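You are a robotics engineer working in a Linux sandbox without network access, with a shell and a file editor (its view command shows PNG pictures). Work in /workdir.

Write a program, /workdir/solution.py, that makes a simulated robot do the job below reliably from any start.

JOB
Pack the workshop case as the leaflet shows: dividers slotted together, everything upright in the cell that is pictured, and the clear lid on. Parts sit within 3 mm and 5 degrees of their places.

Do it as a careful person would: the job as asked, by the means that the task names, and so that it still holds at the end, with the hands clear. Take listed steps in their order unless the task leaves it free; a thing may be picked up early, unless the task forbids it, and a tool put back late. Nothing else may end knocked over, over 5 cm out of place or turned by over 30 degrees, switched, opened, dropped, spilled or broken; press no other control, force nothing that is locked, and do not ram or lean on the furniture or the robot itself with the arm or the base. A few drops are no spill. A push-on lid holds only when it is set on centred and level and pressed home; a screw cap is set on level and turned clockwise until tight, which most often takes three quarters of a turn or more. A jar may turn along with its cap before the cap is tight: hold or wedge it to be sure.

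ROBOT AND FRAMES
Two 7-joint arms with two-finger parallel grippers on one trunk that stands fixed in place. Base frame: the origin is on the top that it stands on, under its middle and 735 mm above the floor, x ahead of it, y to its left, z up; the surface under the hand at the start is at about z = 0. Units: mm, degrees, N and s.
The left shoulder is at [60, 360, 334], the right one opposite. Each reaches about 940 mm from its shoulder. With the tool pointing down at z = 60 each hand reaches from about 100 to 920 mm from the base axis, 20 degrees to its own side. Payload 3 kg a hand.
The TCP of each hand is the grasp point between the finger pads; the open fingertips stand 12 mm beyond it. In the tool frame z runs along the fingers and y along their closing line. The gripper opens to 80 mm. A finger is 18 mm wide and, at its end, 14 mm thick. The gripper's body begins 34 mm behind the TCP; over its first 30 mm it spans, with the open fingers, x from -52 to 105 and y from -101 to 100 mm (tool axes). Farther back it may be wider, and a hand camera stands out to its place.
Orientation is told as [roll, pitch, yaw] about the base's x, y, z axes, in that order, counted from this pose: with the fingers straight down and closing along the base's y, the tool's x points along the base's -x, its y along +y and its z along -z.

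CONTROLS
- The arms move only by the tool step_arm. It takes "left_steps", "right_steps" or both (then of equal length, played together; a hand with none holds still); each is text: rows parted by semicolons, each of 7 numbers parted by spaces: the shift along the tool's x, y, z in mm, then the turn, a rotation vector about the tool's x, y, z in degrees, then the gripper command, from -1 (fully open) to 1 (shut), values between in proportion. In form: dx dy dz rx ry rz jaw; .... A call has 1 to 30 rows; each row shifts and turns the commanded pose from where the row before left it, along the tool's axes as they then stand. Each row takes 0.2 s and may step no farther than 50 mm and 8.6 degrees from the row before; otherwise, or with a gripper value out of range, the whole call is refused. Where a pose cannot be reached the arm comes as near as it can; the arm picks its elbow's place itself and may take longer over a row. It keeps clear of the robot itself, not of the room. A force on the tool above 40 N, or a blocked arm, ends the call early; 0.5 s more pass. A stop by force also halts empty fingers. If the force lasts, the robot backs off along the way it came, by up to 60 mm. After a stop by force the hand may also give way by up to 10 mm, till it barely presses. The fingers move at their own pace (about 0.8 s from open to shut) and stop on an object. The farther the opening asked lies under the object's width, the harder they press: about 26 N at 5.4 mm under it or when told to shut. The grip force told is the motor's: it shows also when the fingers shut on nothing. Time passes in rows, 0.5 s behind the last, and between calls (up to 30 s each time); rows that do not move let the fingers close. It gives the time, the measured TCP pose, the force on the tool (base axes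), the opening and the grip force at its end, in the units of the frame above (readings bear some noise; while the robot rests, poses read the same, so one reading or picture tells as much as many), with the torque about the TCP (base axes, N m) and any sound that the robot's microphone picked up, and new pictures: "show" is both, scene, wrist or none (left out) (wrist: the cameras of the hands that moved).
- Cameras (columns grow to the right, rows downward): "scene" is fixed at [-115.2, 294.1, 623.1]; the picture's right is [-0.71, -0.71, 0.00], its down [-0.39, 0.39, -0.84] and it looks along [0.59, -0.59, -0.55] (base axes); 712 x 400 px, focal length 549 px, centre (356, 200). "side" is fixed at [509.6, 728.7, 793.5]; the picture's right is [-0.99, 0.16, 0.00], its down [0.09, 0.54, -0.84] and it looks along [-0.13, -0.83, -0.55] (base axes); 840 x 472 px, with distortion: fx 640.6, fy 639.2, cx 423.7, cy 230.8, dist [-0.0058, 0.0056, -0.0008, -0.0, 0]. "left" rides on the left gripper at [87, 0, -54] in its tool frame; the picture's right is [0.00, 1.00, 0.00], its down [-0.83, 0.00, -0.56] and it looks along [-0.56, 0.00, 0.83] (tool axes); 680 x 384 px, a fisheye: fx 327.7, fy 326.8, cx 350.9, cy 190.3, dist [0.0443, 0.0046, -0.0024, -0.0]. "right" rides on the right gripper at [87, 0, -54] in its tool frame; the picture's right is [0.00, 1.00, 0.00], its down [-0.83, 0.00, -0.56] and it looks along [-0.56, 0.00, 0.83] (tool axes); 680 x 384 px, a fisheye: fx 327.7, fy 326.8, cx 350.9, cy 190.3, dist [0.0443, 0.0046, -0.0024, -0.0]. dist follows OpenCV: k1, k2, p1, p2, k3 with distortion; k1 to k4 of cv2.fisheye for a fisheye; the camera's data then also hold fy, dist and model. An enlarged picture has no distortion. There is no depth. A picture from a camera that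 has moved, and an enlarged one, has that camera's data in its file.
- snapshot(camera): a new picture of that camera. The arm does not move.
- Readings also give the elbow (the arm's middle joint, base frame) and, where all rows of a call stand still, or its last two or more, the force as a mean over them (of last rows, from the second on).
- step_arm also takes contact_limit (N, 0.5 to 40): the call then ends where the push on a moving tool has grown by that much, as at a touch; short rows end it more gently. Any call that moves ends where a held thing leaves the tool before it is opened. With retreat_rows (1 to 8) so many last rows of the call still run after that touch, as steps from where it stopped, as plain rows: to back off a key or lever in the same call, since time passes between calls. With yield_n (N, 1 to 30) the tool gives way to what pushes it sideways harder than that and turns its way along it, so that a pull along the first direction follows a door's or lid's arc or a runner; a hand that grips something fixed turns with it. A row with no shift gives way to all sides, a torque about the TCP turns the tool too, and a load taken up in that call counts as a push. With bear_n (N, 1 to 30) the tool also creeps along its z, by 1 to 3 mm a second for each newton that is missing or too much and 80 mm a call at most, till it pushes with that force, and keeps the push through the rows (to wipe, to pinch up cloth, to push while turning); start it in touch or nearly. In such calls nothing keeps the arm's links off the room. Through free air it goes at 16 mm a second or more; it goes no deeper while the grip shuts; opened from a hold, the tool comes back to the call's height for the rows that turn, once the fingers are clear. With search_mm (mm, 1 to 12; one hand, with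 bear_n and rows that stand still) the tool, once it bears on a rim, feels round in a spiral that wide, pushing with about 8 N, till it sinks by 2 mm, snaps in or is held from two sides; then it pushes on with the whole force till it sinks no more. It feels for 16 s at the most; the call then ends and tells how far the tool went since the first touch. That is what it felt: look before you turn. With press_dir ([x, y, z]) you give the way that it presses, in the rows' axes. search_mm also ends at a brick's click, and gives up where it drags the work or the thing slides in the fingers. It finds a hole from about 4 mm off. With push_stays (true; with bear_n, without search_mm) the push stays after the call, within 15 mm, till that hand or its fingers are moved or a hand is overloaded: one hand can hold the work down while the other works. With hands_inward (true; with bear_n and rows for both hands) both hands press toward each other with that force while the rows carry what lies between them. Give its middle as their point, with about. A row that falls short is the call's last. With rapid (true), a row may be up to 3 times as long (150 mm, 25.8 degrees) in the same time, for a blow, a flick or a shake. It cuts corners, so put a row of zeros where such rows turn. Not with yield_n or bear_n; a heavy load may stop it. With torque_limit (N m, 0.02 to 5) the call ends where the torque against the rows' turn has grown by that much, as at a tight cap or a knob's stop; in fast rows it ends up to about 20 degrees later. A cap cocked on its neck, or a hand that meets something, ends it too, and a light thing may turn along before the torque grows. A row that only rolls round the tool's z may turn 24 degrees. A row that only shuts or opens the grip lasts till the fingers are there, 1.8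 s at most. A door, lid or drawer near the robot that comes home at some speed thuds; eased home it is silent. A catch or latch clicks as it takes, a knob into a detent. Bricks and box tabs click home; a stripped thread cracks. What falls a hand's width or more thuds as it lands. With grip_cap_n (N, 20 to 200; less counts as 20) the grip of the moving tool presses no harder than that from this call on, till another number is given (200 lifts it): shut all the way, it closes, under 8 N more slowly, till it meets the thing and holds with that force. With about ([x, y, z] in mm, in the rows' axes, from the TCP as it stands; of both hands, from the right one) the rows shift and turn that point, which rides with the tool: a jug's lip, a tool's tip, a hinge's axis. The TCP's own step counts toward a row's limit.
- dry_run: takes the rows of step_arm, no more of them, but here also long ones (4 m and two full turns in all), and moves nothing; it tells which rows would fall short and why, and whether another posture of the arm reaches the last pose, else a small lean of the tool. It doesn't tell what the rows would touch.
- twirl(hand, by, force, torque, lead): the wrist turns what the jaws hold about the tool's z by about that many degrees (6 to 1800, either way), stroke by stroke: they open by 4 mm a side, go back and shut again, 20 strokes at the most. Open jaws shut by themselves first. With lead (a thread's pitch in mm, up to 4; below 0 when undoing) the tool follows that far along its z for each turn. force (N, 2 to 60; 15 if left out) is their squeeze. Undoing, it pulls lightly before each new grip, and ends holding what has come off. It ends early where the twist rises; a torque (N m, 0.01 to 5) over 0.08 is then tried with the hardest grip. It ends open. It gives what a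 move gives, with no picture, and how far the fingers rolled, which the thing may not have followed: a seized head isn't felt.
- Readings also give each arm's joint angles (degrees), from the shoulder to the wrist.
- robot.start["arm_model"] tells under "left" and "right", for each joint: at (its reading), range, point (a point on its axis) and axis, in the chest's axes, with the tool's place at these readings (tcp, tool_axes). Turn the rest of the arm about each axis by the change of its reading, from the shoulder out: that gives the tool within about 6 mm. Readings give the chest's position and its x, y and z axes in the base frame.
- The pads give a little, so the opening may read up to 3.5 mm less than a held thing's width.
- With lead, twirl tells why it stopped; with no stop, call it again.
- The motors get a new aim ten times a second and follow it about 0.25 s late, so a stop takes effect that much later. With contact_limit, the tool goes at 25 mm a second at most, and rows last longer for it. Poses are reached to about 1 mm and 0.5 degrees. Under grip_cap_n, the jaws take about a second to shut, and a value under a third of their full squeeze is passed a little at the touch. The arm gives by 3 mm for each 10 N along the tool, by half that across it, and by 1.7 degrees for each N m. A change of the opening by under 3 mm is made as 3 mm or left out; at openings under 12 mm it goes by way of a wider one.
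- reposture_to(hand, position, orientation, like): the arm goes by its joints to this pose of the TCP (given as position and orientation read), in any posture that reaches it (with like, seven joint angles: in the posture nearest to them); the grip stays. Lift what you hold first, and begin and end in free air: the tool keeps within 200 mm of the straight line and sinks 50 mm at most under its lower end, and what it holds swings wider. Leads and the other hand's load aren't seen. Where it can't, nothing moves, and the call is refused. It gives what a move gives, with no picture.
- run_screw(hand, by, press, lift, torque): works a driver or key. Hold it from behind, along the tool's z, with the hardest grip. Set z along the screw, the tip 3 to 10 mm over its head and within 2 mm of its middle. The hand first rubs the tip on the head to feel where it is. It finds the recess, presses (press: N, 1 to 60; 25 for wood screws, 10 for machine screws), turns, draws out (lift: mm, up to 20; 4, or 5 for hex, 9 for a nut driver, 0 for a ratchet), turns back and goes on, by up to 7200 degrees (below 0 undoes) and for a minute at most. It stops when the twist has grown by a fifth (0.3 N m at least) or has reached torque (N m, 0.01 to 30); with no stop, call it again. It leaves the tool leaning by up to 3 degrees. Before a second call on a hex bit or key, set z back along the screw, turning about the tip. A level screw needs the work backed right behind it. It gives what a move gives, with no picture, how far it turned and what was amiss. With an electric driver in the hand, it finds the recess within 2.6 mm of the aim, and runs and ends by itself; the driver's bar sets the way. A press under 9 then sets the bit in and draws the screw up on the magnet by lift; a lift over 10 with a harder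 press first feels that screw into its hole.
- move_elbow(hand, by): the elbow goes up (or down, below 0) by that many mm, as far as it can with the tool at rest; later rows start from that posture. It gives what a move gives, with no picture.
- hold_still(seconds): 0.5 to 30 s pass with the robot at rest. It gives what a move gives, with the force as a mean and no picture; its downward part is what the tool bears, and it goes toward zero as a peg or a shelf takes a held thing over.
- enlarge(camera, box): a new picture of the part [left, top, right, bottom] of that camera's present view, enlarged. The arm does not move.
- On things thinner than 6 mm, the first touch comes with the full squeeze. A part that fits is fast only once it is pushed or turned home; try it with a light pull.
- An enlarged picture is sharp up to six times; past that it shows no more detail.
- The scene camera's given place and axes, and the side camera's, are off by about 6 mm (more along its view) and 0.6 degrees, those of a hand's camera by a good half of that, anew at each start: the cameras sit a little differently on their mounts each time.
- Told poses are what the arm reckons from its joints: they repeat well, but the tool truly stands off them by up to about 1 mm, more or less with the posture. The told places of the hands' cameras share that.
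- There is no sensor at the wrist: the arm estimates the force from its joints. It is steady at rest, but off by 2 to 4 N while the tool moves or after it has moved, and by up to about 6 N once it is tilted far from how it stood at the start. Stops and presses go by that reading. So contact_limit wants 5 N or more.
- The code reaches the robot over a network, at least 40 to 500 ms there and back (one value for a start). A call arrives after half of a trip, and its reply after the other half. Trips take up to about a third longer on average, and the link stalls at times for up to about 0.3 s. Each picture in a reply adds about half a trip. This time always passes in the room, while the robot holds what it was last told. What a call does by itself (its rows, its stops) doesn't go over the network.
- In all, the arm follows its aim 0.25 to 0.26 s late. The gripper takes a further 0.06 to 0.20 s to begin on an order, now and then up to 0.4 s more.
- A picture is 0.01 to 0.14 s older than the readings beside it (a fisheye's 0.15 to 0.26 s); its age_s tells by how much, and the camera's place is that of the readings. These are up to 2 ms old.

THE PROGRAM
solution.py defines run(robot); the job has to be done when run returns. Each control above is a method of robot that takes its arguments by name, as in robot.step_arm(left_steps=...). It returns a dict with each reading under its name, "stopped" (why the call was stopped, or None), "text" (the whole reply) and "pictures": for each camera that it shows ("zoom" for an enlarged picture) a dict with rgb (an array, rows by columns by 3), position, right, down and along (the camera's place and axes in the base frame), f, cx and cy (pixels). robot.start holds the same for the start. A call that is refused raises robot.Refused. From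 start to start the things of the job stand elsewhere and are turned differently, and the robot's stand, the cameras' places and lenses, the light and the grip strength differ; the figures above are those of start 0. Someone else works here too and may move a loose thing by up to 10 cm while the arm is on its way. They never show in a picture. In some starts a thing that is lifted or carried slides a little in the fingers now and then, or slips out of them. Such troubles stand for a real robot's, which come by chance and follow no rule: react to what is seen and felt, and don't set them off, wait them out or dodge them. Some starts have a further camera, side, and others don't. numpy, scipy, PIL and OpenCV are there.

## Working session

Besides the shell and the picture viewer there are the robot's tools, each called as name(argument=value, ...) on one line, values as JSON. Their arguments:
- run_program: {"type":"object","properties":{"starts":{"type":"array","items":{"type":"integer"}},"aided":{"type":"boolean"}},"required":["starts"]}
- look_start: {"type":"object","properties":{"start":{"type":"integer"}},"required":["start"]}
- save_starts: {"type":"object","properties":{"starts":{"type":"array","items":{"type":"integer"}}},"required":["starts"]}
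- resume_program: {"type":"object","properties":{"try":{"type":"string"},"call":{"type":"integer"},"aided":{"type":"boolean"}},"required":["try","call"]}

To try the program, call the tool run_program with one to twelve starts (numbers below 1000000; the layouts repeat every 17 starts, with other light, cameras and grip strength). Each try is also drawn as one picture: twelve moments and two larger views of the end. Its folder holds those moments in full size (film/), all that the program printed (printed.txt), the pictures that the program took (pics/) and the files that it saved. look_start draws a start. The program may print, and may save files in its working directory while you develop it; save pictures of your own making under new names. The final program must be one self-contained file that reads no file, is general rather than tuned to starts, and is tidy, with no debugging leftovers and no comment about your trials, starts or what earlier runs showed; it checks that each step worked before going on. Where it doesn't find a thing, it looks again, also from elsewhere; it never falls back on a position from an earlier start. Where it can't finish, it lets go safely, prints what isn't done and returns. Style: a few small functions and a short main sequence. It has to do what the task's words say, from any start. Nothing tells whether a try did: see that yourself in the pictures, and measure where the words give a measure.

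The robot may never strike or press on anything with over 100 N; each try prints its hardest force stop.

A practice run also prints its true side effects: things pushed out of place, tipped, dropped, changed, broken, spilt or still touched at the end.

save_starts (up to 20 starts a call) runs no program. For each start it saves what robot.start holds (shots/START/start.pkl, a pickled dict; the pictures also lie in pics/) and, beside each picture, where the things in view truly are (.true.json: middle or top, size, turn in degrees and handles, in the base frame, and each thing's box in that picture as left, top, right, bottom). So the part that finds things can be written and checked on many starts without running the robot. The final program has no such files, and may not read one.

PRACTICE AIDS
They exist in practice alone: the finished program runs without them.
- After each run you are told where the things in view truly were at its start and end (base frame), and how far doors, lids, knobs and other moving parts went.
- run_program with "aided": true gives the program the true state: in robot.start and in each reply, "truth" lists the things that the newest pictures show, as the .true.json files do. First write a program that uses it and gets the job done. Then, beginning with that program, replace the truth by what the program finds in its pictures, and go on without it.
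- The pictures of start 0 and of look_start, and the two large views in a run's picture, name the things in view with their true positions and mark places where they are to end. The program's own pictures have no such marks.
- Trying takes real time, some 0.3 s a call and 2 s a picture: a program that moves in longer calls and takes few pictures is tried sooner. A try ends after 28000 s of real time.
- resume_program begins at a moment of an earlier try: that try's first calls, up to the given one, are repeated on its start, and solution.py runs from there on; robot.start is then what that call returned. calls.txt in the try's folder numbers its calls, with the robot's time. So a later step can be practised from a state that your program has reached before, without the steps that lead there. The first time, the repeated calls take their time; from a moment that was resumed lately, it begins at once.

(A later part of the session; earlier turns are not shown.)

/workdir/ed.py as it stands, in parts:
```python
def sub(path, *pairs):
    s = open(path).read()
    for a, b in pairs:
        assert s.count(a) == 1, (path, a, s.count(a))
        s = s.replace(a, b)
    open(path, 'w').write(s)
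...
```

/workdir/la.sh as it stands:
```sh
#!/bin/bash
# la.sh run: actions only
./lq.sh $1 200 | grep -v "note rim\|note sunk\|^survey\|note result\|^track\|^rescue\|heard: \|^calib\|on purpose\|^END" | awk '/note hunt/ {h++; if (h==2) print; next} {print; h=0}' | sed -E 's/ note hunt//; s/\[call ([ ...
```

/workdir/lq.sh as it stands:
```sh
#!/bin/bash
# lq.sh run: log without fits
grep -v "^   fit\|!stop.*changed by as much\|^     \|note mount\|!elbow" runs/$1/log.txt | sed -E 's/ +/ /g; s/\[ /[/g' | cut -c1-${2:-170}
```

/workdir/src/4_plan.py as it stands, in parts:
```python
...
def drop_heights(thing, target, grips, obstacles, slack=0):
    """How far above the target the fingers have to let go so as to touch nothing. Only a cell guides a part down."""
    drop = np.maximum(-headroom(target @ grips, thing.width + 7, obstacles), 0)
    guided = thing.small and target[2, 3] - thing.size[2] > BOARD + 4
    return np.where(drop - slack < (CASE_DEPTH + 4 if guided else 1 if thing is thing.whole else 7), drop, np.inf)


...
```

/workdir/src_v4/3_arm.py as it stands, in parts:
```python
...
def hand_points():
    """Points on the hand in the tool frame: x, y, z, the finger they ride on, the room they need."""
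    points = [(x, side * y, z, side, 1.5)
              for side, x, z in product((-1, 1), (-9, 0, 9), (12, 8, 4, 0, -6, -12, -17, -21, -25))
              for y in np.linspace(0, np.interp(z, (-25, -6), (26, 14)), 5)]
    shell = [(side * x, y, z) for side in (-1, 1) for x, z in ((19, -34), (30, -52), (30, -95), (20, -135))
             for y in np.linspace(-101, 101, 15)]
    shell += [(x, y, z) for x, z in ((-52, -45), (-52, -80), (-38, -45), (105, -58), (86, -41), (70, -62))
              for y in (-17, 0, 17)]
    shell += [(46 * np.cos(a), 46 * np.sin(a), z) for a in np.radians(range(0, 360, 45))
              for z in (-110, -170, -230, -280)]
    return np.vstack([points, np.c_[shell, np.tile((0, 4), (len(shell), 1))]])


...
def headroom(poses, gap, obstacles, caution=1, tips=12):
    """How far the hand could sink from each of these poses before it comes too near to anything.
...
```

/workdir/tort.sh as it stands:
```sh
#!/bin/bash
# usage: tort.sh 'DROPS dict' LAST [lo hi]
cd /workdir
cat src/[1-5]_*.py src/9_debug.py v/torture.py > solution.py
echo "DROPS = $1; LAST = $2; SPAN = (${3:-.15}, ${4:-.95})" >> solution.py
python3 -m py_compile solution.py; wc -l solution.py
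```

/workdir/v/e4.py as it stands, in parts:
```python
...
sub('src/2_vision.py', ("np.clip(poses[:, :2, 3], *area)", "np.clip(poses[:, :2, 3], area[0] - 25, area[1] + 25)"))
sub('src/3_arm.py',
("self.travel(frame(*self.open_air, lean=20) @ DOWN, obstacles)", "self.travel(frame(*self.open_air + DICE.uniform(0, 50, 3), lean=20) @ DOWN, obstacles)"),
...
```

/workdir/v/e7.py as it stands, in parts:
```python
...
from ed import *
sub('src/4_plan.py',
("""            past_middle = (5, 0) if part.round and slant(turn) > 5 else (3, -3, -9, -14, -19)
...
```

View /workdir/v/a.png

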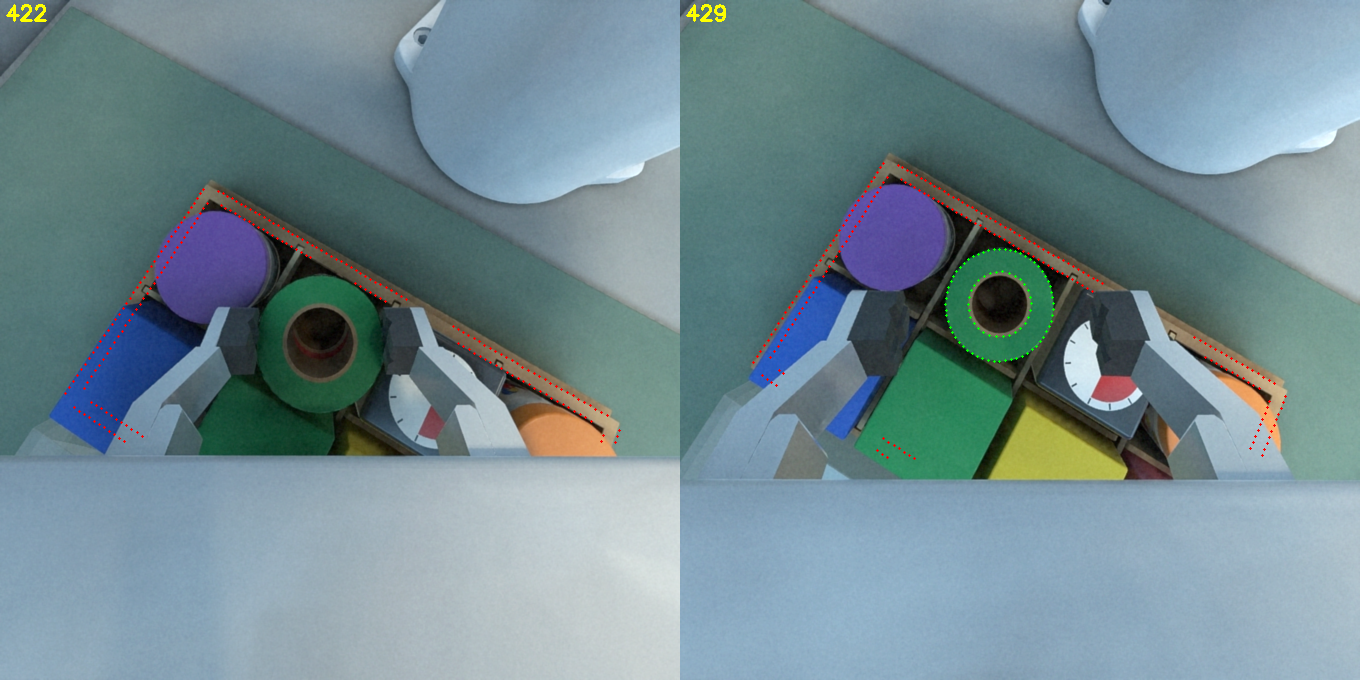

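```bash
cd /workdir && cat mc.py | head -70; python3 mc.py > v/mc_before.txt 2>&1; cat > v/e8.py <<'EOF'
import sys; sys.path.insert(0, '/workdir')
from ed import *
sub('src/3_arm.py',
("""    points = [(x, side * y, z, side, 1.5)
              for side, x, z in product((-1, 1), (-9, 0, 9), (12, 8, 4, 0, -6, -12, -17, -21, -25))
              for y in np.linspace(0, np.interp(z, (-25, -6), (26, 14)), 5)]
""", """    profile = [*product((-9, 0, 9), (12, 8, 4, 0, -6, -12, -17, -21, -25)), *product((-6, -3, 3, 6), (12,))]
    points = [(x, side * y, z, side, 1.5) for side, (x, z) in product((-1, 1), profile)
              for y in np.linspace(0, np.interp(z, (-25, -6), (26, 14)), 5)]
"""))
sub('src/4_plan.py', ("-headroom(target @ grips, thing.width + 7, obstacles)", "-headroom(target @ grips, thing.width + 9, obstacles)"))
EOF
python3 v/e8.py && ./mk.sh && python3 mc.py > v/mc_after.txt 2>&1; cut -c1-330 v/mc_before.txt; echo; cut -c1-330 v/mc_after.txt
```

```text
"""offline planner check: mc.py [n seed]"""
import time, sys, pickle, random
exec(''.join(open(f'src/{n}.py').read() for n in ('1_things', '2_vision', '3_arm', '4_plan', '5_job')))
note = lambda *a: None
class Rb:
    class Refused(Exception): pass
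START = pickle.load(open('shots/0/start.pkl', 'rb'))
B = {0: (307, -370, 0), 1: (250, -363, 1), 2: (287, -369, 1.3), 3: (298, -374, 1.6), 4: (263, -375, 1.9), 5: (290, -375, .9)}
LF = {0: (544, -371, 0), 1: (521, -373, 5.5), 2: (545, -370, 0), 3: (545, -370, 0), 4: (527, -362, -2), 5: (546, -393, 0)}
N = dict(zip(['case', 'long divider', 's0', 's1', 's2', 'pink cube', 'yellow cube', 'green cube', 'blue cube', 'timer', 'pin tub', 'red roll', 'magnet tub', 'green roll', 'lid'],
 [(307,-370,90),(402,-205,0),(457,-105,0),(457,-155,0),(322,-155,0),(492,-550,0),(327,-632,0),(242,-550,0),(492,-632,0),(327,-550,-90),(409,-632,0),(409,-550,0),(232,-102,0),(242,-632,0),(467,-370,-90)]))
FAKE = View.__new__(View); FAKE.camera = frame(300, -370, 500) @ DOWN; FAKE.f = 300; FAKE.centre = np.array([300, 300]); FAKE.rgb = np.ones((600, 600, 3), np.float32)
class Sim(Job):
    def use(s, arm): pass
    def withdraw(s): pass
    def survey(s): pass
    def draw_case(s, arm, start, shift):
        s.locate(s.case, s.case.pose @ frame(y=shift)); s.out.append("DRAW %s %d" % (arm.side, shift))
    def pick(s, part, plan):
        if s.tick(part): raise Trouble('moved')
        arm = plan.arm; arm.pose = part.pose @ frame(yaw=plan.twist) @ plan.grip; arm.load = part; arm.grip = inv(plan.grip)
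        s.out.append('%s %s ψ%.0f θ%.0f' % (part.name[:7], arm.side[0], arm.heading(arm.pose), figures(arm.pose @ DOWN)[4]))
    def put_in(s, arm, turn, drop):
        if s.tick(s.case): raise Trouble('case moved')
        p = arm.load; p.pose = s.case.pose @ p.place @ turn; s.packed.append(p); arm.load = None
        s.out[-1] += '→%.0f d%.0f' % (arm.heading(p.pose @ inv(arm.grip)), drop)
    def set_down(s, arm, spots=()):
        part = arm.load
        if part.thin: s.out.append('DIVIDER DOWN'); raise RuntimeError('divider')
        for spot in chain(spots, s.free_spots(part)):
            turn, drop = plan_release(arm, spot, s.obstacles()) or (None, np.inf)
            if drop < 3: part.pose = spot @ turn; arm.load = None; s.out[-1] += '→ASIDE%s' % spot[:2, 3].round(); return
        raise Trouble('no room')
    def tick(s, nxt):
        s.n += 1
        if s.n != s.when: return
        for _ in range(300):
            th = random.choice([nxt] * 20 + [s.case] + [t for t in s.loose() if not t.thin])
            if th.thin: continue
            a, d = random.uniform(0, 6.283), random.uniform(28, 100)
            pose = frame(d * np.cos(a), d * np.sin(a)) @ th.pose @ frame(yaw=random.uniform(-s.turn, s.turn) * (1 if th.small else .3))
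            g = np.array(list(product(np.linspace(-.5, .5, 60) * (th.size[0] + 10), np.linspace(-.5, .5, 30) * (th.size[1] + 10), [0]))); g = apply(pose, g)
            loc = apply(inv(s.board), g)
            if np.any(np.abs(loc[:, 0] - 60) > 175) or np.any(np.abs(loc[:, 1]) > 320): continue
            if any(np.any(depth_inside((0, 0, *o.size[:2], 0, 0, 0), o.pose, g)[0] >= 0) for o in [s.case] + s.loose() if o is not th): continue
            if np.any(depth_inside(s.leaflet.blocks[0], s.leaflet.pose, g)[0] >= 0): continue
            s.locate(th, pose); s.out.append('<%s to %s>' % (th.name, figures(pose)[[0, 1, 5]].round())); return True
def setup(lay, when):
    rb = Rb(); rb.start = START; j = Sim(rb); j.out = []; j.n = 0; j.when = when; k = 0; j.turn = 15
    j.board = frame(*B[lay][:2], yaw=B[lay][2])
    for th in [j.case] + j.parts:
        n = N[th.name] if th.name in N else N['s%d' % k]; k += th.name not in N
        th.pose = j.board @ frame(n[0] - 307, n[1] + 370, 8 + th.size[2], yaw=n[2] + 180 * (th is j.case))
    j.leaflet.pose = frame(*LF[lay][:2], yaw=LF[lay][2]); j.take_stock(FAKE)
    return j
def finish(j):
    import io, contextlib
    for p in j.parts:
        f = io.StringIO()
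        try:
            with contextlib.redirect_stdout(f): ok = j.pack(p)
        except RuntimeError: ok = False
        if not ok: j.out.append('FAIL ' + f.getvalue()[-100:]); return False, j.out
    return True, j.out
if __name__ == '__main__':
    if len(sys.argv) == 1:
        for lay in range(6):
            t0 = time.time(); ok, out = finish(setup(lay, -5)); print(lay, ok, '; '.join(out), '%.0fs' % (time.time() - t0))
        j = setup(1, -5); y = j.parts[5]; y.pose = frame(291, -617, 54, yaw=1); t0 = time.time(); ok, out = finish(j); print('deadlock', ok, '; '.join(out), '%.0fs' % (time.time() - t0))
    else:
1499 solution.py
0 True long di l ψ-180 θ16→-270 d0; short d r ψ0 θ16→-0 d0; short d r ψ0 θ16→-0 d0; short d r ψ0 θ16→-0 d0; pink cu r ψ0 θ16→-0 d0; yellow  r ψ90 θ36→90 d0; green c r ψ0 θ16→-0 d16; blue cu r ψ-90 θ0→ASIDE[ 497. -619.]; blue cu r ψ-90 θ4→-0 d16; pin tub r ψ60 θ36→15 d0; timer r ψ0 θ24→-0 d18; red rol r ψ0 θ24→-0 d28; magnet  r ψ
1 True DRAW right 25; long di l ψ-179 θ16→-269 d0; short d r ψ1 θ16→1 d0; short d r ψ1 θ16→1 d0; short d r ψ1 θ16→1 d0; pink cu r ψ1 θ16→1 d0; yellow  r ψ-89 θ0→ASIDE[ 423. -554.]; yellow  r ψ91 θ20→1 d16; green c r ψ1 θ32→1 d16; blue cu r ψ91 θ28→-89 d0; pin tub r ψ61 θ28→31 d1; timer r ψ1 θ32→1 d16; red rol r ψ1 θ32→1 d28; mag
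2 True long di l ψ-179 θ16→-269 d0; short d r ψ1 θ16→1 d0; short d r ψ1 θ16→1 d0; short d r ψ1 θ16→1 d0; pink cu r ψ1 θ16→1 d0; yellow  r ψ91 θ32→1 d16; green c r ψ1 θ20→1 d16; blue cu r ψ84 θ28→-89 d0; pin tub r ψ61 θ32→31 d1; timer r ψ1 θ28→1 d18; red rol r ψ1 θ28→1 d28; magnet  r ψ1 θ24→1 d0; green r r ψ46 θ44→46 d6; lid l ψ-
3 True long di l ψ-178 θ16→-268 d0; short d r ψ2 θ16→2 d0; short d r ψ2 θ16→2 d0; short d r ψ2 θ16→2 d0; pink cu r ψ2 θ16→2 d0; yellow  r ψ92 θ36→2 d16; green c r ψ2 θ16→2 d16; blue cu r ψ-88 θ0→ASIDE[ 480. -637.]; blue cu r ψ92 θ40→-88 d0; pin tub r ψ62 θ36→17 d0; timer r ψ2 θ28→2 d18; red rol r ψ-13 θ24→-13 d28; magnet  r ψ-28
4 True DRAW right 22; long di l ψ-178 θ16→-268 d0; short d r ψ2 θ16→2 d0; short d r ψ2 θ16→2 d0; short d r ψ2 θ16→2 d0; pink cu r ψ2 θ16→2 d0; yellow  r ψ85 θ32→2 d16; green c r ψ2 θ28→2 d16; blue cu r ψ92 θ36→-88 d0; pin tub r ψ62 θ36→17 d0; timer r ψ2 θ28→2 d18; red rol r ψ2 θ28→2 d28; magnet  r ψ2 θ24→2 d0; green r r ψ-88 θ0→
5 True long di l ψ-179 θ16→-269 d0; short d r ψ1 θ16→1 d0; short d r ψ1 θ16→1 d0; short d r ψ1 θ16→1 d0; pink cu r ψ1 θ16→1 d0; yellow  r ψ91 θ36→1 d15; green c r ψ1 θ20→1 d16; blue cu r ψ-89 θ0→ASIDE[ 475. -625.]; blue cu r ψ98 θ24→-89 d0; pin tub r ψ61 θ36→16 d0; timer r ψ1 θ28→1 d18; red rol r ψ1 θ28→1 d28; magnet  r ψ1 θ24→1
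deadlock True DRAW right 25; long di l ψ-179 θ16→-269 d0; short d r ψ1 θ16→1 d0; short d r ψ1 θ16→1 d0; short d r ψ1 θ16→1 d0; pink cu r ψ1 θ16→1 d0; pin tub r ψ46 θ48→ASIDE[ 363. -626.]; yellow  r ψ84 θ16→1 d16; green c r ψ1 θ32→1 d16; blue cu r ψ91 θ28→-89 d0; pin tub r ψ61 θ32→31 d1; timer r ψ1 θ32→1 d16; red rol r ψ1 θ32→1 d

0 True long di l ψ-180 θ16→-270 d0; short d r ψ0 θ16→-0 d0; short d r ψ0 θ16→-0 d0; short d r ψ0 θ16→-0 d0; pink cu r ψ0 θ16→-0 d0; yellow  r ψ90 θ36→90 d0; green c r ψ0 θ16→-0 d16; blue cu r ψ-90 θ0→ASIDE[ 497. -619.]; blue cu r ψ-90 θ4→-0 d16; pin tub r ψ60 θ36→15 d0; timer r ψ0 θ24→-0 d18; red rol r ψ0 θ24→-0 d28; magnet  r ψ
1 True DRAW right 25; long di l ψ-179 θ16→-269 d0; short d r ψ1 θ16→1 d0; short d r ψ1 θ16→1 d0; short d r ψ1 θ16→1 d0; pink cu r ψ1 θ16→1 d0; yellow  r ψ-89 θ0→ASIDE[ 423. -554.]; yellow  r ψ91 θ20→1 d16; green c r ψ1 θ32→1 d16; blue cu r ψ91 θ28→-89 d0; pin tub r ψ61 θ28→31 d1; timer r ψ1 θ32→1 d16; red rol r ψ1 θ32→1 d28; mag
2 True long di l ψ-179 θ16→-269 d0; short d r ψ1 θ16→1 d0; short d r ψ1 θ16→1 d0; short d r ψ1 θ16→1 d0; pink cu r ψ1 θ16→1 d0; yellow  r ψ91 θ32→1 d16; green c r ψ1 θ20→1 d16; blue cu r ψ84 θ28→-89 d0; pin tub r ψ61 θ32→31 d1; timer r ψ1 θ28→1 d18; red rol r ψ1 θ28→1 d28; magnet  r ψ1 θ24→1 d0; green r r ψ46 θ44→46 d9; lid l ψ-
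3 True long di l ψ-178 θ16→-268 d0; short d r ψ2 θ16→2 d0; short d r ψ2 θ16→2 d0; short d r ψ2 θ16→2 d0; pink cu r ψ2 θ16→2 d0; yellow  r ψ92 θ36→2 d16; green c r ψ2 θ16→2 d16; blue cu r ψ-88 θ0→ASIDE[ 480. -637.]; blue cu r ψ92 θ40→-88 d0; pin tub r ψ62 θ36→17 d0; timer r ψ2 θ28→2 d18; red rol r ψ-13 θ24→-13 d28; magnet  r ψ-28
4 True DRAW right 22; long di l ψ-178 θ16→-268 d0; short d r ψ2 θ16→2 d0; short d r ψ2 θ16→2 d0; short d r ψ2 θ16→2 d0; pink cu r ψ2 θ16→2 d0; yellow  r ψ85 θ32→2 d16; green c r ψ2 θ28→2 d16; blue cu r ψ92 θ36→-88 d0; pin tub r ψ62 θ36→17 d0; timer r ψ2 θ28→2 d18; red rol r ψ2 θ28→2 d28; magnet  r ψ2 θ24→2 d0; green r r ψ-88 θ0→
5 True long di l ψ-179 θ16→-269 d0; short d r ψ1 θ16→1 d0; short d r ψ1 θ16→1 d0; short d r ψ1 θ16→1 d0; pink cu r ψ1 θ16→1 d0; yellow  r ψ91 θ36→1 d15; green c r ψ1 θ20→1 d16; blue cu r ψ-89 θ0→ASIDE[ 475. -625.]; blue cu r ψ98 θ24→-89 d0; pin tub r ψ61 θ36→16 d0; timer r ψ1 θ28→1 d18; red rol r ψ1 θ28→1 d28; magnet  r ψ1 θ24→1
deadlock True DRAW right 25; long di l ψ-179 θ16→-269 d0; short d r ψ1 θ16→1 d0; short d r ψ1 θ16→1 d0; short d r ψ1 θ16→1 d0; pink cu r ψ1 θ16→1 d0; pin tub r ψ46 θ48→ASIDE[ 363. -626.]; yellow  r ψ84 θ16→1 d16; green c r ψ1 θ32→1 d16; blue cu r ψ91 θ28→-89 d0; pin tub r ψ61 θ32→31 d1; timer r ψ1 θ32→1 d16; red rol r ψ1 θ32→1 d
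```

```bash
cd /workdir && for f in before after; do sed -E 's/.*(magnet .*)/\1/' v/mc_$f.txt | cut -c1-170; echo; done; grep -h "^put_in.*\(green roll\|magnet tub\|pin tub\)" runs/04[34]*/log.txt runs/039*/log.txt | sed -E 's/.*(right|left) //; s/gap [0-9.]+ //' | awk '{printf "%s %s yaw %d drop %d\n",$1,$2,int(($4+7.5+360)/15)*15-360,$6+.5}' | sort | uniq -c
```

```text
magnet  r ψ-30 θ20→-30 d0; green r r ψ60 θ36→30 d6; lid l ψ-270 θ24→-270 d0 16s
magnet  r ψ-14 θ28→-14 d0; green r r ψ46 θ52→46 d13; lid l ψ-269 θ16→-269 d0 23s
magnet  r ψ1 θ24→1 d0; green r r ψ46 θ44→46 d6; lid l ψ-269 θ16→-269 d0 7s
magnet  r ψ-28 θ20→-28 d0; green r r ψ62 θ40→47 d5; lid l ψ-268 θ20→-268 d0 16s
magnet  r ψ2 θ24→2 d0; green r r ψ-88 θ0→ASIDE[ 203. -627.]; green r r ψ47 θ44→47 d6; lid l ψ-268 θ16→-268 d0 9s
magnet  r ψ1 θ24→1 d0; green r r ψ61 θ52→61 d13; lid l ψ-269 θ20→-269 d0 14s
magnet  r ψ-14 θ28→-14 d0; green r r ψ46 θ52→46 d13; lid l ψ-269 θ16→-269 d0 15s

magnet  r ψ-30 θ20→-30 d0; green r r ψ60 θ36→30 d9; lid l ψ-270 θ24→-270 d0 16s
magnet  r ψ-14 θ28→-14 d0; green r r ψ46 θ52→46 d13; lid l ψ-269 θ16→-269 d0 21s
magnet  r ψ1 θ24→1 d0; green r r ψ46 θ44→46 d9; lid l ψ-269 θ16→-269 d0 7s
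magnet  r ψ-28 θ20→-28 d0; green r r ψ62 θ40→32 d9; lid l ψ-268 θ20→-268 d0 17s
magnet  r ψ2 θ24→2 d0; green r r ψ-88 θ0→ASIDE[ 203. -627.]; green r r ψ47 θ44→47 d9; lid l ψ-268 θ16→-268 d0 10s
magnet  r ψ1 θ24→1 d0; green r r ψ61 θ52→61 d13; lid l ψ-269 θ20→-269 d0 16s
magnet  r ψ-14 θ28→-14 d0; green r r ψ46 θ52→46 d13; lid l ψ-269 θ16→-269 d0 16s

      1 green roll yaw -15 drop 11
      1 green roll yaw -30 drop 10
      1 green roll yaw -30 drop 11
      7 green roll yaw 30 drop 5
      5 green roll yaw 30 drop 6
      1 green roll yaw 45 drop 1
      1 green roll yaw 45 drop 11
      1 green roll yaw 45 drop 12
      3 green roll yaw 45 drop 4
      4 green roll yaw 45 drop 5
      1 green roll yaw 45 drop 8
      3 green roll yaw 45 drop 9
      1 green roll yaw 60 drop 14
     12 magnet tub yaw -15 drop 0
      5 magnet tub yaw -30 drop 0
     10 magnet tub yaw 0 drop 0
     14 pin tub yaw 15 drop 0
      5 pin tub yaw 30 drop 0
     10 pin tub yaw 30 drop 1
      1 pin tub yaw 30 drop 2
```

```bash
cd /workdir && rm -rf src_v4 && cp -r src src_v4 && ./tort.sh '{0:.7, 1:.5, 2:.5, 3:.5}' 4 .05 .95
```

```text
1541 solution.py
```

run_program(starts=[0,1,2,4,7,8,10,11], aided=true)

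```text
start 0: the program ran to its end; ended at 672 s after 318 calls; force stops 1, the hardest at 40 N; side effects: none; picture: runs/045_start0/film.png
truly, at the start (base frame, mm): workshop case middle [307.0, -370.0, 25.0], turned -90.0 degrees; long divider middle [402.0, -205.0, 22.0], turned 0.0 degrees; short divider middle [457.0, -155.0, 22.0], turned 0.0 degrees; short divider middle [457.0, -105.0, 22.0], turned 0.0 degrees; short divider middle [322.0, -155.0, 22.0], turned 0.0 degrees; pink note cube middle [492.0, -550.0, 31.0], turned -90.0 degrees; yellow note cube middle [327.0, -632.0, 31.0], turned -90.0 degrees; green note cube middle [242.0, -550.0, 31.0], turned -90.0 degrees; blue note cube middle [492.0, -632.0, 31.0], turned -90.0 degrees; pin tub middle [409.0, -632.0, 31.0], turned -90.0 degrees; timer middle [327.0, -550.0, 28.0], turned -90.0 degrees; magnet tub middle [232.0, -102.0, 31.0], turned -90.0 degrees; red sticker roll middle [409.0, -550.0, 19.0], turned -90.0 degrees; green sticker roll middle [242.0, -632.0, 19.0], turned -90.0 degrees; clear lid middle [467.0, -370.0, 37.0], turned -90.0 degrees; blue ink cartridge middle [487.0, 15.0, 60.0], turned -90.0 degrees
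truly, at the end (base frame, mm): workshop case middle [304.0, -372.0, 25.0], turned -90.0 degrees; long divider middle [304.0, -372.0, 28.0], turned -90.0 degrees; short divider middle [305.0, -315.0, 28.0], turned 0.0 degrees; short divider middle [304.0, -372.0, 28.0], turned 0.0 degrees; short divider middle [304.0, -428.0, 28.0], turned 0.0 degrees; pink note cube middle [492.0, -550.0, 31.0], turned -90.0 degrees; yellow note cube middle [327.0, -632.0, 31.0], turned -90.0 degrees; green note cube middle [242.0, -550.0, 31.0], turned -90.0 degrees; blue note cube middle [492.0, -632.0, 31.0], turned -90.0 degrees; pin tub middle [409.0, -632.0, 31.0], turned -90.0 degrees; timer middle [327.0, -550.0, 28.0], turned -90.0 degrees; magnet tub middle [232.0, -102.0, 31.0], turned -90.0 degrees; red sticker roll middle [409.0, -550.0, 19.0], turned -90.0 degrees; green sticker roll middle [242.0, -632.0, 19.0], turned -90.0 degrees; clear lid middle [467.0, -370.0, 37.0], turned -90.0 degrees; red barrel middle [487.0, 265.0, 55.0], turned -90.0 degrees
dropped on purpose
dropped on purpose
Not packed: pink cube, yellow cube, green cube, blue cube, pin tub, timer, red roll, magnet tub, green roll, lid

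start 1: the program ran to its end; ended at 971 s after 438 calls; force stops 0; side effects: none; picture: runs/045_start1/film.png
truly, at the start (base frame, mm): workshop case middle [250.0, -363.0, 25.0], turned -89.0 degrees; long divider middle [343.0, -197.0, 22.0], turned 1.0 degrees; short divider middle [397.0, -146.0, 22.0], turned 1.0 degrees; short divider middle [396.0, -96.0, 22.0], turned 1.0 degrees; short divider middle [262.0, -148.0, 22.0], turned 1.0 degrees; pink note cube middle [437.0, -541.0, 31.0], turned -89.0 degrees; yellow note cube middle [273.0, -625.0, 31.0], turned -89.0 degrees; green note cube middle [187.0, -544.0, 31.0], turned -89.0 degrees; blue note cube middle [438.0, -623.0, 31.0], turned -89.0 degrees; pin tub middle [355.0, -624.0, 31.0], turned -89.0 degrees; timer middle [272.0, -543.0, 28.0], turned -89.0 degrees; magnet tub middle [171.0, -96.0, 31.0], turned -89.0 degrees; red sticker roll middle [354.0, -542.0, 19.0], turned -89.0 degrees; green sticker roll middle [188.0, -626.0, 19.0], turned -89.0 degrees; clear lid middle [410.0, -361.0, 37.0], turned -89.0 degrees; blue ink cartridge middle [487.0, 15.0, 60.0], turned -90.0 degrees
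truly, at the end (base frame, mm): workshop case middle [277.0, -364.0, 25.0], turned -89.0 degrees; long divider middle [277.0, -364.0, 28.0], turned -89.0 degrees; short divider middle [275.0, -308.0, 28.0], turned 1.0 degrees; short divider middle [277.0, -364.0, 28.0], turned 1.0 degrees; short divider middle [278.0, -420.0, 28.0], turned 1.0 degrees; pink note cube middle [437.0, -541.0, 31.0], turned -89.0 degrees; yellow note cube middle [273.0, -625.0, 31.0], turned -89.0 degrees; green note cube middle [187.0, -544.0, 31.0], turned -89.0 degrees; blue note cube middle [438.0, -623.0, 31.0], turned -89.0 degrees; pin tub middle [355.0, -624.0, 31.0], turned -89.0 degrees; timer middle [272.0, -543.0, 28.0], turned -89.0 degrees; magnet tub middle [172.0, -96.0, 31.0], turned -89.0 degrees; red sticker roll middle [354.0, -542.0, 19.0], turned -89.0 degrees; green sticker roll middle [188.0, -626.0, 19.0], turned -89.0 degrees; clear lid middle [410.0, -361.0, 37.0], turned -89.0 degrees; red barrel middle [487.0, 265.0, 55.0], turned -90.0 degrees
dropped on purpose
dropped on purpose
the left arm did not get where it should: out of reach
dropped on purpose
Not packed: pink cube, yellow cube, green cube, blue cube, pin tub, timer, red roll, magnet tub, green roll, lid

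start 2: the program ran to its end; ended at 1082 s after 496 calls; force stops 0; side effects: none; picture: runs/045_start2/film.png
truly, at the start (base frame, mm): workshop case middle [287.0, -369.0, 25.0], turned -89.0 degrees; long divider middle [379.0, -203.0, 22.0], turned 1.0 degrees; short divider middle [433.0, -152.0, 22.0], turned 1.0 degrees; short divider middle [432.0, -102.0, 22.0], turned 1.0 degrees; short divider middle [298.0, -154.0, 22.0], turned 1.0 degrees; pink note cube middle [475.0, -546.0, 31.0], turned -89.0 degrees; yellow note cube middle [312.0, -631.0, 31.0], turned -89.0 degrees; green note cube middle [225.0, -550.0, 31.0], turned -89.0 degrees; blue note cube middle [477.0, -628.0, 31.0], turned -89.0 degrees; pin tub middle [394.0, -629.0, 31.0], turned -89.0 degrees; timer middle [310.0, -549.0, 28.0], turned -89.0 degrees; magnet tub middle [207.0, -103.0, 31.0], turned -89.0 degrees; red sticker roll middle [392.0, -547.0, 19.0], turned -89.0 degrees; green sticker roll middle [227.0, -632.0, 19.0], turned -89.0 degrees; clear lid middle [447.0, -366.0, 37.0], turned -89.0 degrees; blue ink cartridge middle [487.0, 15.0, 60.0], turned -90.0 degrees
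truly, at the end (base frame, mm): workshop case middle [285.0, -373.0, 25.0], turned -90.0 degrees; long divider middle [286.0, -373.0, 28.0], turned -90.0 degrees; short divider middle [279.0, -446.0, 39.0], turned -64.0 degrees; short divider middle [446.0, -101.0, 22.0], turned 1.0 degrees; short divider middle [286.0, -317.0, 28.0], turned -180.0 degrees; pink note cube middle [475.0, -546.0, 31.0], turned -89.0 degrees; yellow note cube middle [312.0, -631.0, 31.0], turned -89.0 degrees; green note cube middle [225.0, -550.0, 31.0], turned -89.0 degrees; blue note cube middle [477.0, -628.0, 31.0], turned -89.0 degrees; pin tub middle [394.0, -629.0, 31.0], turned -89.0 degrees; timer middle [310.0, -549.0, 28.0], turned -89.0 degrees; magnet tub middle [207.0, -103.0, 31.0], turned -89.0 degrees; red sticker roll middle [392.0, -547.0, 19.0], turned -89.0 degrees; green sticker roll middle [227.0, -632.0, 19.0], turned -89.0 degrees; clear lid middle [447.0, -366.0, 37.0], turned -89.0 degrees; red barrel middle [487.0, 265.0, 55.0], turned -90.0 degrees
dropped on purpose
dropped on purpose
dropped on purpose
the short divider has left the hand
the short divider is not where it was looked for
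the short divider has left the hand
the fingers did not close on the short divider
Not packed: short divider, short divider, pink cube, yellow cube, green cube, blue cube, pin tub, timer, red roll, magnet tub, green roll, lid

start 4: the program ran to its end; ended at 962 s after 460 calls; force stops 0; side effects: none; picture: runs/045_start4/film.png
truly, at the start (base frame, mm): workshop case middle [263.0, -375.0, 25.0], turned -88.0 degrees; long divider middle [353.0, -207.0, 22.0], turned 2.0 degrees; short divider middle [407.0, -156.0, 22.0], turned 2.0 degrees; short divider middle [406.0, -106.0, 22.0], turned 2.0 degrees; short divider middle [272.0, -160.0, 22.0], turned 2.0 degrees; pink note cube middle [453.0, -550.0, 31.0], turned -88.0 degrees; yellow note cube middle [291.0, -636.0, 31.0], turned -88.0 degrees; green note cube middle [204.0, -557.0, 31.0], turned -88.0 degrees; blue note cube middle [456.0, -631.0, 31.0], turned -88.0 degrees; pin tub middle [373.0, -634.0, 31.0], turned -88.0 degrees; timer middle [289.0, -554.0, 28.0], turned -88.0 degrees; magnet tub middle [181.0, -109.0, 31.0], turned -88.0 degrees; red sticker roll middle [370.0, -552.0, 19.0], turned -88.0 degrees; green sticker roll middle [206.0, -639.0, 19.0], turned -88.0 degrees; clear lid middle [423.0, -370.0, 37.0], turned -88.0 degrees; blue ink cartridge middle [487.0, 15.0, 60.0], turned -90.0 degrees
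truly, at the end (base frame, mm): workshop case middle [281.0, -374.0, 25.0], turned -88.0 degrees; long divider middle [281.0, -374.0, 28.0], turned 92.0 degrees; short divider middle [282.0, -374.0, 28.0], turned 2.0 degrees; short divider middle [396.0, -85.0, 14.0], turned -8.0 degrees; short divider middle [280.0, -318.0, 28.0], turned 2.0 degrees; pink note cube middle [453.0, -549.0, 31.0], turned -88.0 degrees; yellow note cube middle [291.0, -636.0, 31.0], turned -88.0 degrees; green note cube middle [204.0, -557.0, 31.0], turned -88.0 degrees; blue note cube middle [456.0, -631.0, 31.0], turned -88.0 degrees; pin tub middle [373.0, -634.0, 31.0], turned -88.0 degrees; timer middle [289.0, -554.0, 28.0], turned -88.0 degrees; magnet tub middle [181.0, -109.0, 31.0], turned -88.0 degrees; red sticker roll middle [370.0, -552.0, 19.0], turned -88.0 degrees; green sticker roll middle [206.0, -639.0, 19.0], turned -88.0 degrees; clear lid middle [423.0, -370.0, 37.0], turned -88.0 degrees; red barrel middle [487.0, 265.0, 55.0], turned -90.0 degrees
dropped on purpose
dropped on purpose
something is in the way of the short divider
the fingers did not close on the short divider
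the fingers did not close on the short divider
the short divider lies where the hands do not get at it
Not packed: short divider, pink cube, yellow cube, green cube, blue cube, pin tub, timer, red roll, magnet tub, green roll, lid

start 7: the program ran to its end; ended at 597 s after 312 calls; force stops 0; side effects: none; picture: runs/045_start7/film.png
truly, at the start (base frame, mm): workshop case middle [307.0, -370.0, 25.0], turned -90.0 degrees; long divider middle [402.0, -205.0, 22.0], turned 0.0 degrees; short divider middle [457.0, -155.0, 22.0], turned 0.0 degrees; short divider middle [457.0, -105.0, 22.0], turned 0.0 degrees; short divider middle [322.0, -155.0, 22.0], turned 0.0 degrees; pink note cube middle [492.0, -550.0, 31.0], turned -90.0 degrees; yellow note cube middle [327.0, -632.0, 31.0], turned -90.0 degrees; green note cube middle [242.0, -550.0, 31.0], turned -90.0 degrees; blue note cube middle [492.0, -632.0, 31.0], turned -90.0 degrees; pin tub middle [409.0, -632.0, 31.0], turned -90.0 degrees; timer middle [327.0, -550.0, 28.0], turned -90.0 degrees; magnet tub middle [232.0, -102.0, 31.0], turned -90.0 degrees; red sticker roll middle [409.0, -550.0, 19.0], turned -90.0 degrees; green sticker roll middle [242.0, -632.0, 19.0], turned -90.0 degrees; clear lid middle [467.0, -370.0, 37.0], turned -90.0 degrees; blue ink cartridge middle [487.0, 15.0, 60.0], turned -90.0 degrees
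truly, at the end (base frame, mm): workshop case middle [304.0, -371.0, 25.0], turned -90.0 degrees; long divider middle [304.0, -371.0, 28.0], turned -90.0 degrees; short divider middle [304.0, -427.0, 28.0], turned 0.0 degrees; short divider middle [304.0, -371.0, 28.0], turned 0.0 degrees; short divider middle [304.0, -315.0, 28.0], turned 0.0 degrees; pink note cube middle [492.0, -550.0, 31.0], turned -90.0 degrees; yellow note cube middle [327.0, -632.0, 31.0], turned -90.0 degrees; green note cube middle [242.0, -550.0, 31.0], turned -90.0 degrees; blue note cube middle [492.0, -632.0, 31.0], turned -90.0 degrees; pin tub middle [409.0, -632.0, 31.0], turned -90.0 degrees; timer middle [327.0, -550.0, 28.0], turned -90.0 degrees; magnet tub middle [232.0, -102.0, 31.0], turned -90.0 degrees; red sticker roll middle [409.0, -550.0, 19.0], turned -90.0 degrees; green sticker roll middle [242.0, -632.0, 19.0], turned -90.0 degrees; clear lid middle [467.0, -370.0, 37.0], turned -90.0 degrees; red barrel middle [487.0, 265.0, 55.0], turned -90.0 degrees
dropped on purpose
dropped on purpose
Not packed: pink cube, yellow cube, green cube, blue cube, pin tub, timer, red roll, magnet tub, green roll, lid

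start 8: the program ran to its end; ended at 588 s after 312 calls; force stops 0; side effects: none; picture: runs/045_start8/film.png
truly, at the start (base frame, mm): workshop case middle [307.0, -370.0, 25.0], turned -90.0 degrees; long divider middle [402.0, -205.0, 22.0], turned 0.0 degrees; short divider middle [457.0, -155.0, 22.0], turned 0.0 degrees; short divider middle [457.0, -105.0, 22.0], turned 0.0 degrees; short divider middle [322.0, -155.0, 22.0], turned 0.0 degrees; pink note cube middle [492.0, -550.0, 31.0], turned -90.0 degrees; yellow note cube middle [327.0, -632.0, 31.0], turned -90.0 degrees; green note cube middle [242.0, -550.0, 31.0], turned -90.0 degrees; blue note cube middle [492.0, -632.0, 31.0], turned -90.0 degrees; pin tub middle [409.0, -632.0, 31.0], turned -90.0 degrees; timer middle [327.0, -550.0, 28.0], turned -90.0 degrees; magnet tub middle [232.0, -102.0, 31.0], turned -90.0 degrees; red sticker roll middle [409.0, -550.0, 19.0], turned -90.0 degrees; green sticker roll middle [242.0, -632.0, 19.0], turned -90.0 degrees; clear lid middle [467.0, -370.0, 37.0], turned -90.0 degrees; blue ink cartridge middle [487.0, 15.0, 60.0], turned -90.0 degrees
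truly, at the end (base frame, mm): workshop case middle [304.0, -372.0, 25.0], turned -89.0 degrees; long divider middle [304.0, -372.0, 28.0], turned -89.0 degrees; short divider middle [304.0, -372.0, 28.0], turned 0.0 degrees; short divider middle [305.0, -428.0, 28.0], turned 1.0 degrees; short divider middle [303.0, -316.0, 28.0], turned 1.0 degrees; pink note cube middle [492.0, -550.0, 31.0], turned -90.0 degrees; yellow note cube middle [327.0, -632.0, 31.0], turned -90.0 degrees; green note cube middle [242.0, -550.0, 31.0], turned -90.0 degrees; blue note cube middle [492.0, -632.0, 31.0], turned -90.0 degrees; pin tub middle [409.0, -632.0, 31.0], turned -90.0 degrees; timer middle [327.0, -550.0, 28.0], turned -90.0 degrees; magnet tub middle [232.0, -102.0, 31.0], turned -90.0 degrees; red sticker roll middle [409.0, -550.0, 19.0], turned -90.0 degrees; green sticker roll middle [242.0, -632.0, 19.0], turned -90.0 degrees; clear lid middle [467.0, -370.0, 37.0], turned -90.0 degrees; red barrel middle [487.0, 265.0, 55.0], turned -90.0 degrees
dropped on purpose
dropped on purpose
Not packed: pink cube, yellow cube, green cube, blue cube, pin tub, timer, red roll, magnet tub, green roll, lid

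start 10: the program ran to its end; ended at 484 s after 273 calls; force stops 0; side effects: none; picture: runs/045_start10/film.png
truly, at the start (base frame, mm): workshop case middle [307.0, -370.0, 25.0], turned -90.0 degrees; long divider middle [402.0, -205.0, 22.0], turned 0.0 degrees; short divider middle [457.0, -155.0, 22.0], turned 0.0 degrees; short divider middle [457.0, -105.0, 22.0], turned 0.0 degrees; short divider middle [322.0, -155.0, 22.0], turned 0.0 degrees; pink note cube middle [492.0, -550.0, 31.0], turned -90.0 degrees; yellow note cube middle [327.0, -632.0, 31.0], turned -90.0 degrees; green note cube middle [242.0, -550.0, 31.0], turned -90.0 degrees; blue note cube middle [492.0, -632.0, 31.0], turned -90.0 degrees; pin tub middle [409.0, -632.0, 31.0], turned -90.0 degrees; timer middle [327.0, -550.0, 28.0], turned -90.0 degrees; magnet tub middle [232.0, -102.0, 31.0], turned -90.0 degrees; red sticker roll middle [409.0, -550.0, 19.0], turned -90.0 degrees; green sticker roll middle [242.0, -632.0, 19.0], turned -90.0 degrees; clear lid middle [467.0, -370.0, 37.0], turned -90.0 degrees; blue ink cartridge middle [487.0, 15.0, 60.0], turned -90.0 degrees
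truly, at the end (base frame, mm): workshop case middle [304.0, -370.0, 25.0], turned -90.0 degrees; long divider middle [304.0, -370.0, 28.0], turned -90.0 degrees; short divider middle [305.0, -370.0, 28.0], turned 0.0 degrees; short divider middle [305.0, -426.0, 28.0], turned 0.0 degrees; short divider middle [305.0, -314.0, 28.0], turned 0.0 degrees; pink note cube middle [492.0, -550.0, 31.0], turned -90.0 degrees; yellow note cube middle [327.0, -632.0, 31.0], turned -90.0 degrees; green note cube middle [242.0, -550.0, 31.0], turned -90.0 degrees; blue note cube middle [492.0, -632.0, 31.0], turned -90.0 degrees; pin tub middle [409.0, -632.0, 31.0], turned -90.0 degrees; timer middle [327.0, -550.0, 28.0], turned -90.0 degrees; magnet tub middle [232.0, -102.0, 31.0], turned -90.0 degrees; red sticker roll middle [409.0, -550.0, 19.0], turned -90.0 degrees; green sticker roll middle [242.0, -632.0, 19.0], turned -90.0 degrees; clear lid middle [467.0, -370.0, 37.0], turned -90.0 degrees; red barrel middle [487.0, 265.0, 55.0], turned -90.0 degrees
dropped on purpose
dropped on purpose
Not packed: pink cube, yellow cube, green cube, blue cube, pin tub, timer, red roll, magnet tub, green roll, lid

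start 11: the program ran to its end; ended at 977 s after 465 calls; force stops 0; side effects: none; picture: runs/045_start11/film.png
truly, at the start (base frame, mm): workshop case middle [307.0, -370.0, 25.0], turned -90.0 degrees; long divider middle [402.0, -205.0, 22.0], turned 0.0 degrees; short divider middle [457.0, -155.0, 22.0], turned 0.0 degrees; short divider middle [457.0, -105.0, 22.0], turned 0.0 degrees; short divider middle [322.0, -155.0, 22.0], turned 0.0 degrees; pink note cube middle [492.0, -550.0, 31.0], turned -90.0 degrees; yellow note cube middle [327.0, -632.0, 31.0], turned -90.0 degrees; green note cube middle [242.0, -550.0, 31.0], turned -90.0 degrees; blue note cube middle [492.0, -632.0, 31.0], turned -90.0 degrees; pin tub middle [409.0, -632.0, 31.0], turned -90.0 degrees; timer middle [327.0, -550.0, 28.0], turned -90.0 degrees; magnet tub middle [232.0, -102.0, 31.0], turned -90.0 degrees; red sticker roll middle [409.0, -550.0, 19.0], turned -90.0 degrees; green sticker roll middle [242.0, -632.0, 19.0], turned -90.0 degrees; clear lid middle [467.0, -370.0, 37.0], turned -90.0 degrees; blue ink cartridge middle [487.0, 15.0, 60.0], turned -90.0 degrees
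truly, at the end (base frame, mm): workshop case middle [309.0, -370.0, 25.0], turned -91.0 degrees; long divider middle [309.0, -370.0, 28.0], turned -91.0 degrees; short divider middle [310.0, -314.0, 28.0], turned -1.0 degrees; short divider middle [457.0, -105.0, 22.0], turned 0.0 degrees; short divider middle [300.0, -325.0, 44.0], turned -2.0 degrees; pink note cube middle [492.0, -550.0, 31.0], turned -90.0 degrees; yellow note cube middle [327.0, -632.0, 31.0], turned -90.0 degrees; green note cube middle [242.0, -550.0, 31.0], turned -90.0 degrees; blue note cube middle [492.0, -632.0, 31.0], turned -90.0 degrees; pin tub middle [409.0, -632.0, 31.0], turned -90.0 degrees; timer middle [327.0, -550.0, 28.0], turned -90.0 degrees; magnet tub middle [232.0, -102.0, 31.0], turned -90.0 degrees; red sticker roll middle [409.0, -550.0, 19.0], turned -90.0 degrees; green sticker roll middle [242.0, -632.0, 19.0], turned -90.0 degrees; clear lid middle [467.0, -370.0, 37.0], turned -90.0 degrees; red barrel middle [487.0, 265.0, 55.0], turned -90.0 degrees
dropped on purpose
the short divider does not go in
dropped on purpose
something is in the way of the short divider
something is in the way of the short divider
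something is in the way of the short divider
something is in the way of the short divider
Not packed: short divider, short divider, pink cube, yellow cube, green cube, blue cube, pin tub, timer, red roll, magnet tub, green roll, lid
```

```bash
cd /workdir; for r in 2 4 11; do echo == $r; ./la.sh 045_start$r 140 | tac | awk '{print} /DROP/{exit}' | tac | head -42; done
```

```text
== 2
DROP short divider 7 10 11
 short divider [302.3 -348.2 44.8 0. 0. -1.0] 0.7 False TRUE [302.0, -349.0] top 45.0 yaw -1.0 tilt 90
pick @296 short divider right yaw -1 lean 16 off [5. 0. 11.0] gap 40.0
 !stop call 303 stopped in row 3 (right hand): the held thing left the tool; the commanded pose is now the measured one
 TROUBLE call 303 the short divider has left the hand
 short divider [525.1 -119.8 15.5 -5.2 -4.1 90.1] 0.3 True TRUE [432.0, -102.0] top 36.0 yaw 1.0 tilt 0
nudge @337 short divider
 short divider [525.1 -114.4 36. 0. 0. -89.7] 0.3 True TRUE [432.0, -102.0] top 36.0 yaw 1.0 tilt 0
pick @363 short divider right yaw 90 lean 20 off [-24. 0. -1.6] gap 15
 TROUBLE call 366 the short divider is not where it was looked for
pick @379 short divider right yaw 1 lean 36 off [24. 0. -1.] gap 15
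 !stop call 388 stopped in row 2 (right hand): the held thing left the tool; the commanded pose is now the measured one
 TROUBLE call 388 the short divider has left the hand
 short divider [284.1 -433.6 42.8 -0.4 17.2 127.1] 0.3 True TRUE [276.0, -443.0] top 61.0 yaw -53.0 tilt 112
nudge @422 short divider
 short divider [523.7 -137.5 17.0 -7.0 -1.0 89.9] 0.3 True TRUE [446.0, -101.0] top 36.0 yaw 1.0 tilt 0
nudge @448 short divider
 short divider [522.7 -95.1 30.5 -6.5 -15.1 92.1] 0.2 True TRUE [446.0, -101.0] top 36.0 yaw 1.0 tilt 0
pick @474 short divider right yaw 90 lean 28 off [24. 0. -1.1] gap 15
 TROUBLE call 480 the fingers did not close on the short divider
GAVE UP short divider
== 4
DROP short divider 1 4 13
 short divider [511.5 -239.5 27.2 6.8 14.3 -89.6] 0.2 True TRUE [408.0, -84.0] top 20.0 yaw 2.0 tilt 108
nudge @249 short divider
 short divider [502.3 -207.1 12.0 -2.3 2.6 -92.0] 0.3 False TRUE [408.0, -84.0] top 20.0 yaw 2.0 tilt 108
pick @275 short divider right yaw 88 lean 48 off [-49. 0. 11.7] gap 34.0
 TROUBLE call 280 something is in the way of the short divider
 short divider [504.5 -148.6 11. 0. 0. -91.4] 0.3 False TRUE [408.0, -84.0] top 20.0 yaw 2.0 tilt 108
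pick @312 short divider right yaw 89 lean 20 off [-17. 0. 11.3] gap 40.0
 TROUBLE call 318 the fingers did not close on the short divider
 short divider [502.9 -182.5 20.0 13.4 -9.0 89.3] 0.4 False TRUE [408.0, -84.0] top 20.0 yaw 2.0 tilt 108
pick @352 short divider right yaw 92 lean 32 off [49. 0. 11.9] gap 40.0
 TROUBLE call 358 the fingers did not close on the short divider
 short divider [408.1 -82.5 15.4 -14.0 -0.2 1.3] 0.7 False TRUE [408.0, -84.0] top 20.0 yaw 2.0 tilt 108
nudge @392 short divider
 short divider [411.8 -91.6 17.5 -22.9 0.3 2.3] 0.7 False TRUE [411.0, -93.0] top 25.0 yaw 3.0 tilt 118
nudge @420 short divider
 short divider [511.2 -280.5 19.4 -6.6 -4.2 88.8] 0.2 True TRUE [396.0, -85.0] top 23.0 yaw -8.0 tilt 108
nudge @446 short divider
 TROUBLE call 446 the short divider lies where the hands do not get at it
GAVE UP short divider
== 11
DROP short divider 5 8 9
 short divider [300.0 -338.2 44.8 0. 0. -1.3] 0.5 True TRUE [301.0, -325.0] top 45.0 yaw -1.0 tilt 90
pick @339 short divider right yaw -1 lean 16 off [30. 0. -1.9] gap 15
 TROUBLE call 343 something is in the way of the short divider
 short divider [300.8 -338.4 44.3 0. 0. 178.5] 0.4 True TRUE [300.0, -325.0] top 45.0 yaw -1.0 tilt 90
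pick @375 short divider right yaw -1 lean 16 off [-30. 0. -1.9] gap 15
 TROUBLE call 379 something is in the way of the short divider
 short divider [300.9 -338.2 44.6 0. 0. -1.5] 0.5 True TRUE [300.0, -325.0] top 45.0 yaw -1.0 tilt 90
pick @411 short divider right yaw -2 lean 16 off [30. 0. -1.9] gap 15
 TROUBLE call 415 something is in the way of the short divider
 short divider [301.2 -338.4 44.8 0. 0. 178.3] 0.5 True TRUE [301.0, -325.0] top 45.0 yaw -2.0 tilt 90
pick @447 short divider right yaw -2 lean 12 off [-24. 0. -2.3] gap 15
 TROUBLE call 451 something is in the way of the short divider
GAVE UP short divider
```

```bash
cd /workdir && cat h14.py; python3 h14.py 045_start2:6:1,2 045_start2:6:1,2:e 045_start4:0:2:e 045_start4:0:2; grep -c "note hunt" runs/045_start2/log.txt
```

```text
"""h14.py run:k:view[:e] ... show hunt views (with evidence if e)"""
from h13 import *
ims = []
for a in sys.argv[1:]:
    run, k, vs, *e = a.split(':'); run = 'runs/' + run; h = pickle.load(open(run + '/hunts.pkl', 'rb'))[int(k)]
    part = make_parts()[h['index']]
    for i in vs:
        v = load(run, h['calls'][int(i)]); im = bright(v)
        cv2.putText(im, '%s:%s:%s' % (run[9:], k, i), (5, 30), 0, 1, (255, 255, 0), 2); ims.append(im)
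        if e:
            m = evidence(v, part, h['wood'], h['boxes'], h.get('greys', [])); ims.append(np.uint8(np.dstack([m[..., 0] > .5, m[..., 1] > .5, m[..., 0] == 0]) * 200))
sheet(ims, 4 if len(ims) > 6 else 3 if len(ims) > 4 else 2, 'v/a.png', 400 if len(ims) > 6 else 480)
18Traceback (most recent call last):
  File "/workdir/h14.py", line 8, in <module>
    v = load(run, h['calls'][int(i)]); im = bright(v)
                             ~~~^^^
ValueError: invalid literal for int() with base 10: ','
```

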